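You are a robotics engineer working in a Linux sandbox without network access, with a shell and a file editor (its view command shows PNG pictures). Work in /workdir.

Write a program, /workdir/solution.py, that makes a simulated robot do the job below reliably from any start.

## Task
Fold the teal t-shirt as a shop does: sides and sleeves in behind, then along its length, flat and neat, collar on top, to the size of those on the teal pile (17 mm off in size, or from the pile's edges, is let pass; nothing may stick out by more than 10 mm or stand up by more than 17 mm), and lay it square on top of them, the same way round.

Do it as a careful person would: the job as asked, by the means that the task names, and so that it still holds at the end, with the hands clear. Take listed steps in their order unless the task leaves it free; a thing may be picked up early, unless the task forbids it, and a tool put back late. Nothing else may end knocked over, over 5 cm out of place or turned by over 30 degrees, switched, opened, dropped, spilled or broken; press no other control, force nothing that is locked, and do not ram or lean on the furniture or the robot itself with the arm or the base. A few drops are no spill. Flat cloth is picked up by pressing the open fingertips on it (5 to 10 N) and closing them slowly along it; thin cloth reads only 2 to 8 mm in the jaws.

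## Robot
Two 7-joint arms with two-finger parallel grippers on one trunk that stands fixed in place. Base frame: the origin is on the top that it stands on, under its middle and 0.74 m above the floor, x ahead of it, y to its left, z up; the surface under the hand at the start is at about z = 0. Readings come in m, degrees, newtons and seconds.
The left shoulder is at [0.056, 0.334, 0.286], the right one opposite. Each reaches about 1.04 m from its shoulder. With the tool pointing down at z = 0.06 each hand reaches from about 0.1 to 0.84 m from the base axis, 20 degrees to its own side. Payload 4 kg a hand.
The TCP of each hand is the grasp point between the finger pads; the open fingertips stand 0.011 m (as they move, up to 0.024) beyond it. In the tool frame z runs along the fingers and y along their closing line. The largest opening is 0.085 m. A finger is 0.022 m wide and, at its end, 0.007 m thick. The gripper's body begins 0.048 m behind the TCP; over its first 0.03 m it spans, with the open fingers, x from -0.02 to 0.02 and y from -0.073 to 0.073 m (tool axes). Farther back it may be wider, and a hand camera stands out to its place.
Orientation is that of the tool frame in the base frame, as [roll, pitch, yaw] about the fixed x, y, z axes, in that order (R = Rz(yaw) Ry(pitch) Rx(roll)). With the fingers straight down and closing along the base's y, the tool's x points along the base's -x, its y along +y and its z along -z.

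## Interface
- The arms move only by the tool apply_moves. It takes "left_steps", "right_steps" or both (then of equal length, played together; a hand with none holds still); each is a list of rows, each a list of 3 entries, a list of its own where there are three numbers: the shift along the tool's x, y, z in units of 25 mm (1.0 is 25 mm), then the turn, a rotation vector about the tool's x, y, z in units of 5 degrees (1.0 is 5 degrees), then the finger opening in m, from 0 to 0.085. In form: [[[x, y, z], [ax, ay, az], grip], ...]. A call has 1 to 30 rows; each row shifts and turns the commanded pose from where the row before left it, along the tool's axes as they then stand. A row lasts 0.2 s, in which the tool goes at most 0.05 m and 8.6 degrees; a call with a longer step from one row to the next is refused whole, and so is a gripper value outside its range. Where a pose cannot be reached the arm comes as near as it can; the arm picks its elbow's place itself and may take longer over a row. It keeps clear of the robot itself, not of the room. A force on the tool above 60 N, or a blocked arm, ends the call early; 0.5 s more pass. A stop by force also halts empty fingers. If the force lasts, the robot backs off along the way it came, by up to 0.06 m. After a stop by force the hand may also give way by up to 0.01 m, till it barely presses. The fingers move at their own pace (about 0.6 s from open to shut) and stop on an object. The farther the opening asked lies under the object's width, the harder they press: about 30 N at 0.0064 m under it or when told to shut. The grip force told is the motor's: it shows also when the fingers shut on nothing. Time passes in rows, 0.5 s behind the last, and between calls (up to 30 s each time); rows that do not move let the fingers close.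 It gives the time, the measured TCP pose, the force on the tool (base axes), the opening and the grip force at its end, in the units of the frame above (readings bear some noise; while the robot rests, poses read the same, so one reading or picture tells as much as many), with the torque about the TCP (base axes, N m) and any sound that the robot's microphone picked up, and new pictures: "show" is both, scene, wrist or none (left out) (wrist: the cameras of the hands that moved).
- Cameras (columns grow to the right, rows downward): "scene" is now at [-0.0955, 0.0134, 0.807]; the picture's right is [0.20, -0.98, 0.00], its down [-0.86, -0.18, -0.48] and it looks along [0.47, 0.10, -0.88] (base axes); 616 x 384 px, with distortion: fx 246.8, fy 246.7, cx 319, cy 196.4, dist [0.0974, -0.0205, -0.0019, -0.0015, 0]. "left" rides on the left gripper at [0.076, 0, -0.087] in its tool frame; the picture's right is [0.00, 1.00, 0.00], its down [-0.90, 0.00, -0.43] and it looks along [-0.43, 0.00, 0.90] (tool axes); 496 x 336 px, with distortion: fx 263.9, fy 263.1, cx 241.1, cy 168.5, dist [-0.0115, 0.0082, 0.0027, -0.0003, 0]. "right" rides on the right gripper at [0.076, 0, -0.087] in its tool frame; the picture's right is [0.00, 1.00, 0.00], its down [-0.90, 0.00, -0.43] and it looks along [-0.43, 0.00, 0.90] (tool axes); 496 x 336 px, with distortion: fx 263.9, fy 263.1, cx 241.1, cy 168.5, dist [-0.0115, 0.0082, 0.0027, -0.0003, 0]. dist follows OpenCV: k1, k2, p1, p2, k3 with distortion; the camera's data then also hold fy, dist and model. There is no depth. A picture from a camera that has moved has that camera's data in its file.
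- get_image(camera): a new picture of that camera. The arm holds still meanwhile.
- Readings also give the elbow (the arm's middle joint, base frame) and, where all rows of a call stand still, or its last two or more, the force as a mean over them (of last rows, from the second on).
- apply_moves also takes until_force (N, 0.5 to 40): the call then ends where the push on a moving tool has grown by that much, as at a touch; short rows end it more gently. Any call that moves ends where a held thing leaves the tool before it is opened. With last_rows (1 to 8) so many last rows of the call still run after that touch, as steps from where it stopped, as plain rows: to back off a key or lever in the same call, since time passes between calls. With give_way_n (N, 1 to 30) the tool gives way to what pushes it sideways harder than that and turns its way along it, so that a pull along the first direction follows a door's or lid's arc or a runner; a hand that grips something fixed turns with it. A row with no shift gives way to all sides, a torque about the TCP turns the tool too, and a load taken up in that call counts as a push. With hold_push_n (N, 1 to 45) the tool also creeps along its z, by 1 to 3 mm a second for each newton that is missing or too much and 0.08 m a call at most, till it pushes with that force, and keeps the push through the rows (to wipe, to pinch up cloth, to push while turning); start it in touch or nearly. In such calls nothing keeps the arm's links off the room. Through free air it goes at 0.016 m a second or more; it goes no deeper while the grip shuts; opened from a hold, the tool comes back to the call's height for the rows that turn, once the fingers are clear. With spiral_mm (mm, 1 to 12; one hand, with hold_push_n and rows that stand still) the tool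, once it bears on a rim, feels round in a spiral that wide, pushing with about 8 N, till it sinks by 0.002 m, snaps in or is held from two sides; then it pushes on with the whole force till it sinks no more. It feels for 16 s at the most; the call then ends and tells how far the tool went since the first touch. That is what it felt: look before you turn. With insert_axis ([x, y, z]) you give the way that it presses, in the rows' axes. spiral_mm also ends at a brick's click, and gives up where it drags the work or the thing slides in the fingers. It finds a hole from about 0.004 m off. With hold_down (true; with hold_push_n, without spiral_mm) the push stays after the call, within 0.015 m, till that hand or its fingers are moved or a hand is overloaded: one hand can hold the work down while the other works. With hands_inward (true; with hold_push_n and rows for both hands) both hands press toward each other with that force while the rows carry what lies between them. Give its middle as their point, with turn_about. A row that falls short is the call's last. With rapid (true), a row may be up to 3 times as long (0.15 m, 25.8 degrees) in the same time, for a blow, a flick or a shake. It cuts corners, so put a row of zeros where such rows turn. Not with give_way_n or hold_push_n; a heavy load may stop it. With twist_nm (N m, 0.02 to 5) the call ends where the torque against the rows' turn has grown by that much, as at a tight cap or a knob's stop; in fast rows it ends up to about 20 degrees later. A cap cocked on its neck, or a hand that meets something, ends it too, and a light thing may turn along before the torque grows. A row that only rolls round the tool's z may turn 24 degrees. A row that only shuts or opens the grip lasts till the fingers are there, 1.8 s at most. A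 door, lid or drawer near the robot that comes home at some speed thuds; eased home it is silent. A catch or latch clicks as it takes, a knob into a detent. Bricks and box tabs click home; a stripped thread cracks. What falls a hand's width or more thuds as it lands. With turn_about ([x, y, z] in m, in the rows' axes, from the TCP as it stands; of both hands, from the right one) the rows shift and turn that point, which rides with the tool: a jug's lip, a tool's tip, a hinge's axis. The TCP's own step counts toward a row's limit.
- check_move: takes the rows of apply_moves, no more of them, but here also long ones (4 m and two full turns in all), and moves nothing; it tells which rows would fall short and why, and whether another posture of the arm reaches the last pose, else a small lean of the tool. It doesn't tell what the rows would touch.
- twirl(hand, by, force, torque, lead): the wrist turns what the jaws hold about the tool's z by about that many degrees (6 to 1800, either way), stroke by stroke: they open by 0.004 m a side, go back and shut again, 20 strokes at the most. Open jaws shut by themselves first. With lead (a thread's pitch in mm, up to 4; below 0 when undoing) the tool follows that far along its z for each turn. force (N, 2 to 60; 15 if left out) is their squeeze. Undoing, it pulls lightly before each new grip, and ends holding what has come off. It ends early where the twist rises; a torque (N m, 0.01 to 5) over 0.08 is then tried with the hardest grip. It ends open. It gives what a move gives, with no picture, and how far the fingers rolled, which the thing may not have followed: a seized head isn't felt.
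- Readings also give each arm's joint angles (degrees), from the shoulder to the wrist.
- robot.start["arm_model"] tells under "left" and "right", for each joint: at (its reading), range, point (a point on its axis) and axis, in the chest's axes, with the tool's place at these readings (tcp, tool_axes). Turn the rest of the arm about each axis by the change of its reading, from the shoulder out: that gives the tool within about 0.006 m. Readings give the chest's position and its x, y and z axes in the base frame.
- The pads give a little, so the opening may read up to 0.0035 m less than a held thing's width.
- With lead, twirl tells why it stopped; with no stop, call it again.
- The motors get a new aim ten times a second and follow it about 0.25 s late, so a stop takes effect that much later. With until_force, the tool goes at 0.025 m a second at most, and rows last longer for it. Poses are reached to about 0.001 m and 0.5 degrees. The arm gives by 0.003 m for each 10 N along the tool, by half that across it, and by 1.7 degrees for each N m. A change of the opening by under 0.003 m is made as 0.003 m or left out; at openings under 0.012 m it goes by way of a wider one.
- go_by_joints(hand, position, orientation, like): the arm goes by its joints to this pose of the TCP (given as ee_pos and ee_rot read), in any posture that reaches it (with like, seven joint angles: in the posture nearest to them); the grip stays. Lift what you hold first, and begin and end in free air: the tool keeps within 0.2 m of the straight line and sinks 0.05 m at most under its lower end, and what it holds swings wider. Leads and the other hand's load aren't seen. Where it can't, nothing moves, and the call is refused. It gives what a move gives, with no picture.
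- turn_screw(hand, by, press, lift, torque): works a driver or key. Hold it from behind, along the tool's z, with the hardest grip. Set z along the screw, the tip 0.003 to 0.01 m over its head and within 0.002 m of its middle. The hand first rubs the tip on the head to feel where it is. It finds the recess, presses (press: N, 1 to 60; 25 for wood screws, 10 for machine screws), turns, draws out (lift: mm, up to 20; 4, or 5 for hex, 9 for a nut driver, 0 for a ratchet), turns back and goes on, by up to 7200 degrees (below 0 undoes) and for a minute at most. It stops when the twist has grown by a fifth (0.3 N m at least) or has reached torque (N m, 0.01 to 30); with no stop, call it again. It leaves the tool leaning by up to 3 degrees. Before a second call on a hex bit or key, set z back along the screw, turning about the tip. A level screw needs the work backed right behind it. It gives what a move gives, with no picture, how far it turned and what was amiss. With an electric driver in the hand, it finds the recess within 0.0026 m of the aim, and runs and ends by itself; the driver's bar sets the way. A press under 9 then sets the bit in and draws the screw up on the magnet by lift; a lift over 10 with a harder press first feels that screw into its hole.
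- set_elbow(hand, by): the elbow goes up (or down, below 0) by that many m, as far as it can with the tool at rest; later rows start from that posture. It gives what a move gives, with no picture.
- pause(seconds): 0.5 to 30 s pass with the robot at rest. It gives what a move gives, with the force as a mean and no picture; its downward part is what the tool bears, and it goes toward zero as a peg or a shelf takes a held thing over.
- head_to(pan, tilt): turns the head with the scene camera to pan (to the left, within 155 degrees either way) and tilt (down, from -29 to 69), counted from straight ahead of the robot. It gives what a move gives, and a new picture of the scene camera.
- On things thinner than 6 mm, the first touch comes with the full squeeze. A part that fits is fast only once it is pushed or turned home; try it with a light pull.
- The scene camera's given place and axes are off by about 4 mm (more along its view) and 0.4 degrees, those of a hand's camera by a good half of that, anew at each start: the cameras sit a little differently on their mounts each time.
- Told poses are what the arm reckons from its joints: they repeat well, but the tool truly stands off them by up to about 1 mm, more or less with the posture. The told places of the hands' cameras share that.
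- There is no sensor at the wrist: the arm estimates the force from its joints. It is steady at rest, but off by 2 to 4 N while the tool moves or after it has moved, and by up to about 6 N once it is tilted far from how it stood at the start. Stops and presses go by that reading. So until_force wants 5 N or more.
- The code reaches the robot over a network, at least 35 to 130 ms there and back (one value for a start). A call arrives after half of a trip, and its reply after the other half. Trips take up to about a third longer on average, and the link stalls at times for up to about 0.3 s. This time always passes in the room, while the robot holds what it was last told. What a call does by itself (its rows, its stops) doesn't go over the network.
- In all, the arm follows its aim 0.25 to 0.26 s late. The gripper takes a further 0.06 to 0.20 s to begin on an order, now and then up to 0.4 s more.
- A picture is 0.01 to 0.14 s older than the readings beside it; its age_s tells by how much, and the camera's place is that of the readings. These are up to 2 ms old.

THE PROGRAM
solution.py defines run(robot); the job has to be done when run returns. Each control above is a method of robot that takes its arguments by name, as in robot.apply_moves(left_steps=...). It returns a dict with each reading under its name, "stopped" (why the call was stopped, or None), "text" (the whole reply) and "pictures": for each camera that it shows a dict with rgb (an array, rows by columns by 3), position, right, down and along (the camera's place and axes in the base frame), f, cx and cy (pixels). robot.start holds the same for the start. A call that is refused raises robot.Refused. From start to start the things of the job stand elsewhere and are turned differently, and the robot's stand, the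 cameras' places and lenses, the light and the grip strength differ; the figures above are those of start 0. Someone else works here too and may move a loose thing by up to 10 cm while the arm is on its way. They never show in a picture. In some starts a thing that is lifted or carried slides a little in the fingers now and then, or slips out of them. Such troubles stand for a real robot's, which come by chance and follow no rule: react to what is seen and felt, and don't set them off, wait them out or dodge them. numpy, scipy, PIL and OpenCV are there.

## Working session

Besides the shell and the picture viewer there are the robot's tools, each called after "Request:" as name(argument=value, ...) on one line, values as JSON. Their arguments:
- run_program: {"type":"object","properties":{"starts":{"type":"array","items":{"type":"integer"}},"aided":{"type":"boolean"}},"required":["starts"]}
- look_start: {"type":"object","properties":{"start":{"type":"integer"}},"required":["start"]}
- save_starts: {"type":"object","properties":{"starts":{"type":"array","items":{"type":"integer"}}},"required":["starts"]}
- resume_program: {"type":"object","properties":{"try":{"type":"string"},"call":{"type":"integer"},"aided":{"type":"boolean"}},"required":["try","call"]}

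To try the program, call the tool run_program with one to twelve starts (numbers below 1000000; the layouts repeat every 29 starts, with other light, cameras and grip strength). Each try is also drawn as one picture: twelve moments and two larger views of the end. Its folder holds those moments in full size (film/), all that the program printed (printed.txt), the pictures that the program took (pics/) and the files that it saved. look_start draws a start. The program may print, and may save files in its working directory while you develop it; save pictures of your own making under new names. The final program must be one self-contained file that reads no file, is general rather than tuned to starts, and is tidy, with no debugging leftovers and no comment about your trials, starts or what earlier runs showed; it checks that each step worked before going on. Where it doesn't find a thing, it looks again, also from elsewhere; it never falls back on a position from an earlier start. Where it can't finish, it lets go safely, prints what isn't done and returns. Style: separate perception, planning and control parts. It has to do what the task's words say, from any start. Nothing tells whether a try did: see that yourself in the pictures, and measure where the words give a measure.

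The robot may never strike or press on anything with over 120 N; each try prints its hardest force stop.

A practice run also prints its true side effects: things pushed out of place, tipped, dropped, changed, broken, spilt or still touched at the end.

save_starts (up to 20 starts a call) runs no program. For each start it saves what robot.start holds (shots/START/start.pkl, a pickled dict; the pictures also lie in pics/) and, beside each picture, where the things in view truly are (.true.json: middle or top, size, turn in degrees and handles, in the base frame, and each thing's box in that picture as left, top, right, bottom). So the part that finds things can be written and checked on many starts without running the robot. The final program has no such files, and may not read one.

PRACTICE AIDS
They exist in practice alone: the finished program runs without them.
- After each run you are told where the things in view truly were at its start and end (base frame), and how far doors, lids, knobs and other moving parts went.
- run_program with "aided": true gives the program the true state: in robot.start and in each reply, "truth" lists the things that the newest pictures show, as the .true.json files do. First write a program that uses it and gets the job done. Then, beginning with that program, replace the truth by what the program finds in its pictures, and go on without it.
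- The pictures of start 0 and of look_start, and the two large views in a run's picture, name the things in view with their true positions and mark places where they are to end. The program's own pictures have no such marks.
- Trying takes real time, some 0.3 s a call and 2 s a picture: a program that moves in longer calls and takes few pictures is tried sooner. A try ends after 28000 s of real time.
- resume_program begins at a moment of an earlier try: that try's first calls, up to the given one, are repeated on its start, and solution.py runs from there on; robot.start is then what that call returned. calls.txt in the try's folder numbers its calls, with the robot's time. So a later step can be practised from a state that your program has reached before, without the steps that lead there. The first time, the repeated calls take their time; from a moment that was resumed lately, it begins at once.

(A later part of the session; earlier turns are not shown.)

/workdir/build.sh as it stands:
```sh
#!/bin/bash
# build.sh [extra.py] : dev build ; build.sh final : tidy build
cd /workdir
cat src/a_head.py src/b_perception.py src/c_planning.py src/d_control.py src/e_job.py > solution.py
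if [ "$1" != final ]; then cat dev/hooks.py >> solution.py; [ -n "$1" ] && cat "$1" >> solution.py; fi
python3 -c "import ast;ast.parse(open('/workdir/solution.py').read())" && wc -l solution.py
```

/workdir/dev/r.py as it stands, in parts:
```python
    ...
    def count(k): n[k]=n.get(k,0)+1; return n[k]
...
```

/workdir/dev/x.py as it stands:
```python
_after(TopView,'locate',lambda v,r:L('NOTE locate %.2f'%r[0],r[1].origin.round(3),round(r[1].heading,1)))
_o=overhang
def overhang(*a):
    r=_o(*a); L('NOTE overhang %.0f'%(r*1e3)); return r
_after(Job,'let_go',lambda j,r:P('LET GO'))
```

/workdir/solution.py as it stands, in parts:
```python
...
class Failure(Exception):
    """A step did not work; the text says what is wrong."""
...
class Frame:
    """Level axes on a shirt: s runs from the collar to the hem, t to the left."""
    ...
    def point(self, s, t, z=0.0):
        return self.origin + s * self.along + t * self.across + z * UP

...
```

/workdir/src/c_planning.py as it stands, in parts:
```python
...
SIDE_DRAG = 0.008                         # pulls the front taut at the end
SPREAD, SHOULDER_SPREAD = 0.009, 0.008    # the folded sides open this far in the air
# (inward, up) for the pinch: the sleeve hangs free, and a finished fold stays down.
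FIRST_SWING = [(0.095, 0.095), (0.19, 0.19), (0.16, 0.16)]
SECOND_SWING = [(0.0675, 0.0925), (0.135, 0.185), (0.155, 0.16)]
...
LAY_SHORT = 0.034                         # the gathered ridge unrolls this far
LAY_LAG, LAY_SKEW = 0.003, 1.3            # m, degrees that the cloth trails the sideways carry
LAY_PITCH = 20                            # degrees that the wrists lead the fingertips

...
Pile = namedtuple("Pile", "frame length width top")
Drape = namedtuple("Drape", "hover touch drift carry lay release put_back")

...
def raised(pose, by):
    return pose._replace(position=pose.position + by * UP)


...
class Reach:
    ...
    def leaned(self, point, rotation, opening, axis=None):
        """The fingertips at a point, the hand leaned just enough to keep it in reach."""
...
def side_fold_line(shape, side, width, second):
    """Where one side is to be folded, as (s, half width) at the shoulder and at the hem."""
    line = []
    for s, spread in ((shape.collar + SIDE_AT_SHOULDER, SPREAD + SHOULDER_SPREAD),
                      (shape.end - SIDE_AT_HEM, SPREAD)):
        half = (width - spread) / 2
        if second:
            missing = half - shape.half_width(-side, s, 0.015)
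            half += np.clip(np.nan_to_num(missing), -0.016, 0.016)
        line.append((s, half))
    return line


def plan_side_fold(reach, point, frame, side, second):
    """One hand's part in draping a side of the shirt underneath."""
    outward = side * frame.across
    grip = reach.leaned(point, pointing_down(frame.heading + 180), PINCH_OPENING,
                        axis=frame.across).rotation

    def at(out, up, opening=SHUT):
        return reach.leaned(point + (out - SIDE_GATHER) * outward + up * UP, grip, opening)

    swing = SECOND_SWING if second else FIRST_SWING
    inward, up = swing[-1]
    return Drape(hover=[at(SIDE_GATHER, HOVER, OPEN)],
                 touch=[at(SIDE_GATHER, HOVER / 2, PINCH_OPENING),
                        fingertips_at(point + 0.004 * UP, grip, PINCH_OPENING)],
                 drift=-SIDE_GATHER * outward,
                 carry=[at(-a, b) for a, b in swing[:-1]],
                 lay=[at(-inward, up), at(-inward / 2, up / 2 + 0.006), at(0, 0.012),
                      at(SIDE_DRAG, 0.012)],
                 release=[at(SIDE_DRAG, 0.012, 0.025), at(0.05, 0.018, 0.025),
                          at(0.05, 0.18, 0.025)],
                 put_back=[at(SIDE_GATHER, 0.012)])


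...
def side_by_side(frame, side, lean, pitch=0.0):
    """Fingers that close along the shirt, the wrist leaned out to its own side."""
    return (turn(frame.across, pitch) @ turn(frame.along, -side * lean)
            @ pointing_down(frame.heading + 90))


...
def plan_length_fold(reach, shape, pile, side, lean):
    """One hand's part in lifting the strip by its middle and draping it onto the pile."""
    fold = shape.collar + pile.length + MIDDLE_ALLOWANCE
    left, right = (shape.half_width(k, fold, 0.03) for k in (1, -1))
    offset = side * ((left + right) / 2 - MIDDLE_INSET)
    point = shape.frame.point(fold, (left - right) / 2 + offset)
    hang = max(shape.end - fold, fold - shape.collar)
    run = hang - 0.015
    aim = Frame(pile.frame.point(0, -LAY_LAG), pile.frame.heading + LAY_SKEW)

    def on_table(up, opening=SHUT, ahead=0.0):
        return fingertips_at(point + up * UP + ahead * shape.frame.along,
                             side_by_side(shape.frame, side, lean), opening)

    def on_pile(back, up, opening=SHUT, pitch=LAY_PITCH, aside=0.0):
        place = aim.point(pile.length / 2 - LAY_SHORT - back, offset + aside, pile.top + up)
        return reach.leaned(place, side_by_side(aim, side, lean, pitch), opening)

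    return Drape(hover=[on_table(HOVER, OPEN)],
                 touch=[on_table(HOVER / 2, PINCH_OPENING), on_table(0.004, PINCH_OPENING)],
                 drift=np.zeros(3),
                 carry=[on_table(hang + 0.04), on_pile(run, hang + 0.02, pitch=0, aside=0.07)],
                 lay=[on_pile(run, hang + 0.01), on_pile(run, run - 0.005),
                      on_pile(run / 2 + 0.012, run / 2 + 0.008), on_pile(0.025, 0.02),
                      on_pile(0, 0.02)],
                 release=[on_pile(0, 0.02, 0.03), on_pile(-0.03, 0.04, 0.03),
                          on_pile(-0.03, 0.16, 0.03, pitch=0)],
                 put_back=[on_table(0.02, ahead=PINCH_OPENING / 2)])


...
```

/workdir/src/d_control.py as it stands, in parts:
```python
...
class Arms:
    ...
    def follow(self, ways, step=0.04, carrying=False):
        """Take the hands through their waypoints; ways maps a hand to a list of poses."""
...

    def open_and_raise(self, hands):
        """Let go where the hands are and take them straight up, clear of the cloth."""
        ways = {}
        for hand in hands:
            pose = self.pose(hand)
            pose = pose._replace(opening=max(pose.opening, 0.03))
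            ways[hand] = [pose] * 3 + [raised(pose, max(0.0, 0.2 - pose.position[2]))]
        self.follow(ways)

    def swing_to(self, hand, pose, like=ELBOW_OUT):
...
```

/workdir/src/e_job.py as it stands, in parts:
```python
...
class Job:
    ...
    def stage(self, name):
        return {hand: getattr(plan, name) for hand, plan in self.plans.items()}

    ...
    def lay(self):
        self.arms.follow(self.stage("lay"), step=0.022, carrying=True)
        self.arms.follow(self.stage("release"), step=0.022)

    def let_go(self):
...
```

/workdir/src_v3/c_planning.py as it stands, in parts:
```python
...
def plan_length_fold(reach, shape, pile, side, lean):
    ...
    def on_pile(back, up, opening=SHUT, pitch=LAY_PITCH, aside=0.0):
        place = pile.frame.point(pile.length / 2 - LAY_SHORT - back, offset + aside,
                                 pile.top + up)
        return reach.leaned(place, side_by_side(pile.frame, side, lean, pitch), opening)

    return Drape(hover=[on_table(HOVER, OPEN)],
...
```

View /workdir/runs/033_start99/film.png

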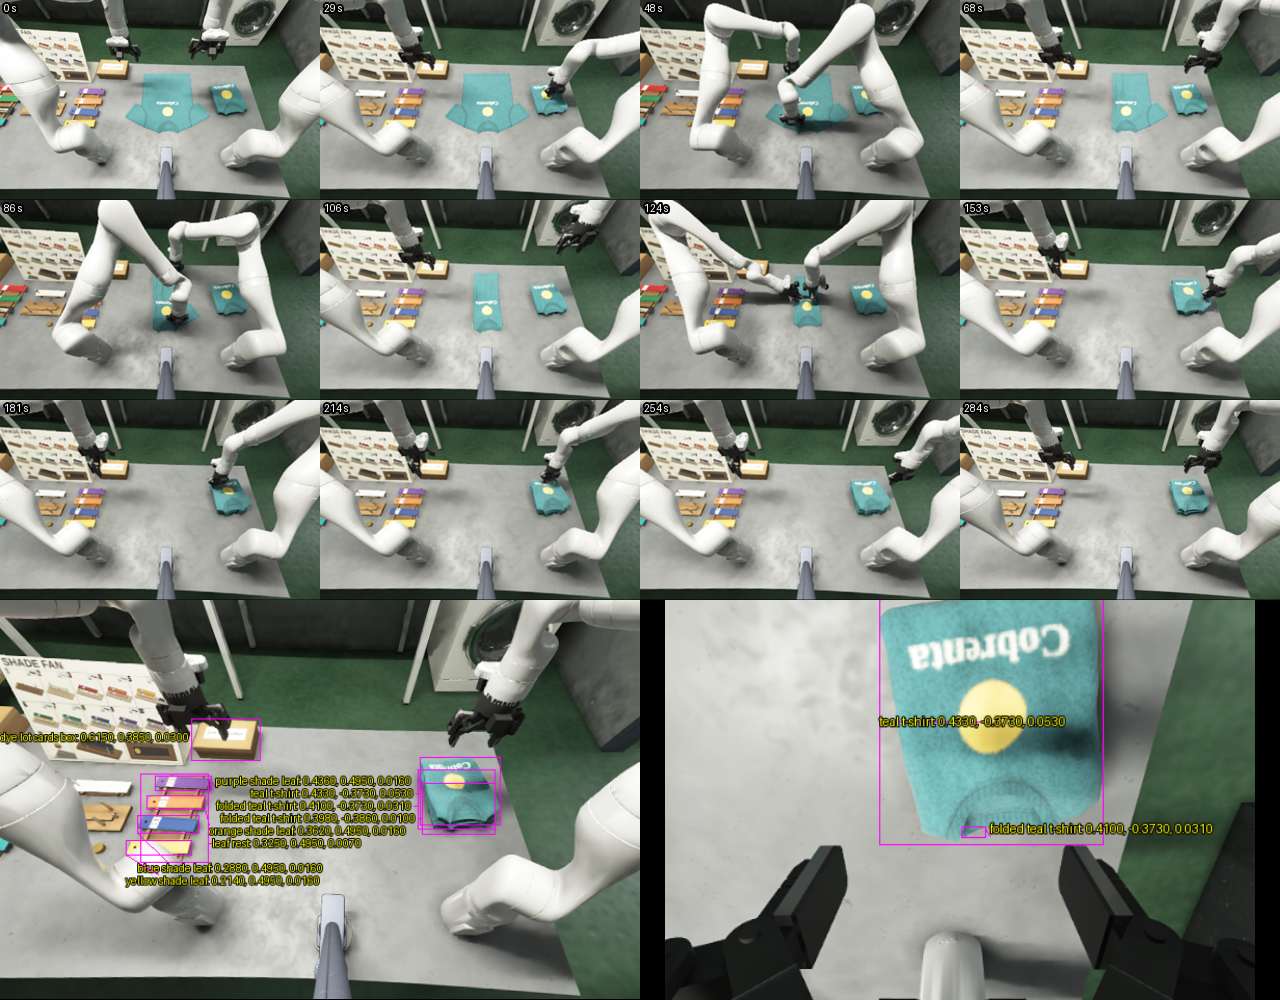

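```bash
cd /workdir && cat dev/mkres.py; ls dev; sed -n 44,60p runs/033_start99/calls.txt | cut -c1-160; cat dev/common.py
```

```text
import sys,pickle
o,hd,l,w,top=pickle.load(open(f'/workdir/runs/{sys.argv[1]}/state.pkl','rb'))['pile']
open('/workdir/dev/r.py','w').write(open('/workdir/dev/x.py').read()+f'''
def _run(robot):
    import pickle
    robot.start.setdefault('arm_model',_AM); j=Job(robot); j.pile=Pile(Frame({o.tolist()},{hd}),{l},{w},{top}); _pile(j,0)
    j.arms.opening['right']=OPEN if robot.start['right_finger_gap']>0.07 else float(robot.start['right_finger_gap'])
    {sys.argv[2]}
_AM={pickle.load(open('/workdir/shots/0/start.pkl','rb'))['arm_model']!r}
''')
apex.py
common.py
contra.py
contra2.py
faults.py
geo.py
hm.py
hms.py
hooks.py
last.py
lg.sh
lib0.py
mkres.py
mont.py
prof.py
r.py
reach.py
res.py
seq.py
sh.py
skew.py
stacks.py
stages.py
tint.py
tloc.py
tloc2.py
tp.py
tp2.py
tru.py
v17.py
x.py
44 111.8 s get_image
45 112.0 s get_image
46 113.9 s apply_moves
47 124.1 s apply_moves
48 129.2 s apply_moves
49 129.3 s get_image
50 129.5 s get_image
51 135.0 s apply_moves
52 137.4 s apply_moves
53 141.4 s apply_moves
54 144.6 s apply_moves
55 144.7 s get_image
56 147.3 s apply_moves
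57 149.2 s apply_moves
58 151.4 s apply_moves
59 153.1 s apply_moves
60 155.5 s apply_moves
import pickle, json, numpy as np, cv2, os
def loadpic(path):
    p=json.load(open(path[:-4]+'.json'))
    p={k:(np.array(v) if isinstance(v,list) else v) for k,v in p.items()}
    p['rgb']=cv2.imread(path)[...,::-1].copy()
    return p
def project(p,P):
    P=np.asarray(P,float)-p['position']
    z=P@p['along']; x=P@p['right']/z; y=P@p['down']/z
    k1,k2,p1,p2,k3=p['dist']; r2=x*x+y*y
    g=1+r2*(k1+r2*(k2+r2*k3))
    u=p['f']*(x*g+2*p1*x*y+p2*(r2+2*x*x))+p['cx']; v=p['fy']*(y*g+p1*(r2+2*y*y)+2*p2*x*y)+p['cy']
    bad=(z<=0.01)|(r2>3.2)
    return np.stack([np.where(bad,-1e4,u),np.where(bad,-1e4,v)],-1)
def topview(p,x0=0.0,x1=0.8,y0=-0.65,y1=0.45,res=0.001,z=0.002,grid=True):
    xs=np.arange(x1,x0,-res); ys=np.arange(y1,y0,-res)
    X,Y=np.meshgrid(xs,ys,indexing='ij')
    uv=project(p,np.stack([X,Y,np.full_like(X,z)],-1)).astype(np.float32)
    im=cv2.remap(p['rgb'],uv[...,0],uv[...,1],cv2.INTER_CUBIC)
    if grid:
        for x in np.arange(np.ceil(x0*10)/10,x1,0.1):
            r=int(round((x1-x)/res)); cv2.putText(im,f'{x:.1f}',(2,r),0,0.4,(255,0,0),1)
            for y in np.arange(np.ceil(y0*10)/10,y1,0.1):
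                c=int(round((y1-y)/res)); cv2.drawMarker(im,(c,r),(255,0,0),cv2.MARKER_CROSS,7,1)
        for y in np.arange(np.ceil(y0*10)/10,y1,0.1):
            c=int(round((y1-y)/res)); cv2.putText(im,f'{y:.1f}',(c-10,12),0,0.4,(255,0,0),1)
    return im
def save(path,rgb): cv2.imwrite(path,rgb[...,::-1])
def pileview(p,C,yaw,z,res=0.0006,half=0.16,size=(0.229,0.189)):
    a=np.radians(yaw-90); u=np.array([np.cos(a),np.sin(a),0]); v=np.array([-u[1],u[0],0])
    s=np.arange(half,-half,-res); U,V=np.meshgrid(s,s,indexing='ij')
    P=np.array([C[0],C[1],z])+U[...,None]*u+V[...,None]*v
    uv=project(p,P).astype(np.float32)
    im=cv2.remap(p['rgb'],uv[...,0],uv[...,1],cv2.INTER_CUBIC)
    f=lambda x:int(round((half-x)/res))
    cv2.rectangle(im,(f(size[1]/2),f(size[0]/2)),(f(-size[1]/2),f(-size[0]/2)),(255,0,0),1)
    return im
```

```bash
cd /workdir && python3 dev/mkres.py 033_start99 "
    a=j.arms; a.opening=dict.fromkeys(HANDS,SHUT); F=j.pile.frame
    def pics():
        for c in ('scene','left','right'): a.picture(c)
    robot.head_to(pan=-38,tilt=55)
    pics()
    a.follow({h:[a.pose(h)._replace(opening=0.03)] for h in HANDS},step=0.022); pics()
    a.follow({h:[a.pose(h)._replace(position=a.pose(h).position+0.03*F.along+0.02*UP)] for h in HANDS},step=0.022); pics()
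    a.follow({h:[raised(a.pose(h),0.12)] for h in HANDS},step=0.022); pics()
    a.follow({'left':[rest_pose('left',90)]}); j.look_at_stack()
" && ./build.sh dev/r.py
```

```text
1025 solution.py
```

Request:
resume_program(try="033_start99", call=51, aided=true)

```text
start 99: the program ran to its end; ended at 150 s after 19 calls; force stops 0; side effects: none; picture: runs/034_start99/film.png
truly, at the start (base frame, m): teal t-shirt middle [0.39, 0.003, 0.002], its own corners (two of the hem, then the upper outer ends) [[0.629, -0.153, 0.002], [0.613, 0.18, 0.002], [0.263, 0.249, 0.003], [0.287, -0.255, 0.003]], the middle of its top edge [0.187, -0.007, 0.002], 100% lying open; dye lot cards box middle [0.615, 0.385, 0.03], turned -90.0 degrees; purple shade leaf middle [0.436, 0.495, 0.016], turned -91.0 degrees; folded teal t-shirt middle [0.409, -0.375, 0.031], turned 100.0 degrees; orange shade leaf middle [0.362, 0.495, 0.016], turned -89.0 degrees; folded teal t-shirt middle [0.398, -0.387, 0.01], turned 98.0 degrees; leaf rest middle [0.325, 0.495, 0.007], turned -90.0 degrees; blue shade leaf middle [0.288, 0.495, 0.016], turned -93.0 degrees
truly, at the end (base frame, m): teal t-shirt middle [0.417, -0.381, 0.058], its own corners (two of the hem, then the upper outer ends) [[0.339, -0.473, 0.05], [0.332, -0.365, 0.054], [0.364, -0.376, 0.066], [0.346, -0.381, 0.056]], the middle of its top edge [0.305, -0.399, 0.043], 27% lying open; purple shade leaf middle [0.436, 0.495, 0.016], turned -91.0 degrees; orange shade leaf middle [0.362, 0.495, 0.016], turned -89.0 degrees; dye lot cards box middle [0.615, 0.385, 0.03], turned -90.0 degrees; folded teal t-shirt middle [0.409, -0.375, 0.031], turned 100.0 degrees; leaf rest middle [0.325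, 0.495, 0.007], turned -90.0 degrees; blue shade leaf middle [0.288, 0.495, 0.016], turned -93.0 degrees; folded teal t-shirt middle [0.398, -0.387, 0.01], turned 98.0 degrees
STACK s -115..111 t -111..92 disc 3 -0 dh 2.9 | disc [418, -375] hd 13.7 col -120 len 227 L 96 90 82 73 R 106 102 94 77
  top 86 corners [(101, -76), (92, 77), (-105, 91), (-93, -110)]
```

```bash
cd /workdir && python3 - <<'EOF'
def sub(f,a,b):
    s=open(f).read(); assert s.count(a)==1,(f,a,s.count(a)); open(f,'w').write(s.replace(a,b))
B,C,D,E='src/b_perception.py','src/c_planning.py','src/d_control.py','src/e_job.py'
sub(C,'''LAY_LAG, LAY_SKEW = 0.003, 1.3            # m, degrees that the cloth trails the sideways carry
''','')
sub(C,'''    aim = Frame(pile.frame.point(0, -LAY_LAG), pile.frame.heading + LAY_SKEW)
''','')
sub(C,'''        place = aim.point(pile.length / 2 - LAY_SHORT - back, offset + aside, pile.top + up)
        return reach.leaned(place, side_by_side(aim, side, lean, pitch), opening)
''','''        place = pile.frame.point(pile.length / 2 - LAY_SHORT - back, offset + aside,
                                 pile.top + up)
        return reach.leaned(place, side_by_side(pile.frame, side, lean, pitch), opening)
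''')
sub(C,'''SPREAD, SHOULDER_SPREAD = 0.009, 0.008    # the folded sides open this far in the air
''','''SPREAD, SHOULDER_SPREAD = 0.009, 0.008    # the folded sides open this far in the air
SIDE_ALLOWANCE = 0.006                    # cloth taken up by lying over the first side
''')
sub(C,'''            half += np.clip(np.nan_to_num(missing), -0.016, 0.016)
''','''            half += SIDE_ALLOWANCE + np.clip(np.nan_to_num(missing), -0.016, 0.016)
''')
sub(C,'''release=[at(SIDE_DRAG, 0.012, 0.025), at(0.05, 0.018, 0.025),
                          at(0.05, 0.18, 0.025)],''','''withdraw=[at(0.05, 0.018, 0.025), at(0.05, 0.18, 0.025)],''')
sub(C,'''release=[on_pile(0, 0.02, 0.03), on_pile(-0.03, 0.04, 0.03),
                          on_pile(-0.03, 0.16, 0.03, pitch=0)],''','''withdraw=[on_pile(-0.03, 0.04, 0.03), on_pile(-0.03, 0.16, 0.03, pitch=0)],''')
sub(C,'carry lay release put_back','carry lay withdraw put_back')
sub(D,'''    def open_and_raise(self, hands):
        """Let go where the hands are and take them straight up, clear of the cloth."""
        ways = {}
        for hand in hands:
            pose = self.pose(hand)
            pose = pose._replace(opening=max(pose.opening, 0.03))
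            ways[hand] = [pose] * 3 + [raised(pose, max(0.0, 0.2 - pose.position[2]))]
        self.follow(ways)
''','''    def open(self, openings):
        """Open the fingers with the hands at rest, so that no cloth is dragged along."""
        self.opening.update(openings)
        for _ in range(3):
            self.reading = self.robot.apply_moves(
                **{hand + "_steps": [[[0.0] * 3, [0.0] * 3, gap]]
                   for hand, gap in openings.items()})
            if all(self.reading[hand + "_finger_gap"] > gap - 0.006
                   for hand, gap in openings.items()):
                return
        raise Failure("the fingers did not open")

    def open_and_raise(self, hands):
        """Let go where the hands are and take them straight up, clear of the cloth."""
        self.open({hand: max(self.opening[hand], 0.03) for hand in hands})
        poses = {hand: self.pose(hand) for hand in hands}
        self.follow({hand: [raised(pose, max(0.0, 0.2 - pose.position[2]))]
                     for hand, pose in poses.items()})
''')
sub(E,'''        self.arms.follow(self.stage("release"), step=0.022)
''','''        ways = self.stage("withdraw")
        self.arms.open({hand: way[0].opening for hand, way in ways.items()})
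        self.arms.follow(ways, step=0.022)
''')
EOF
./build.sh dev/x.py; grep -n "release" solution.py
```

```text
1018 solution.py
```

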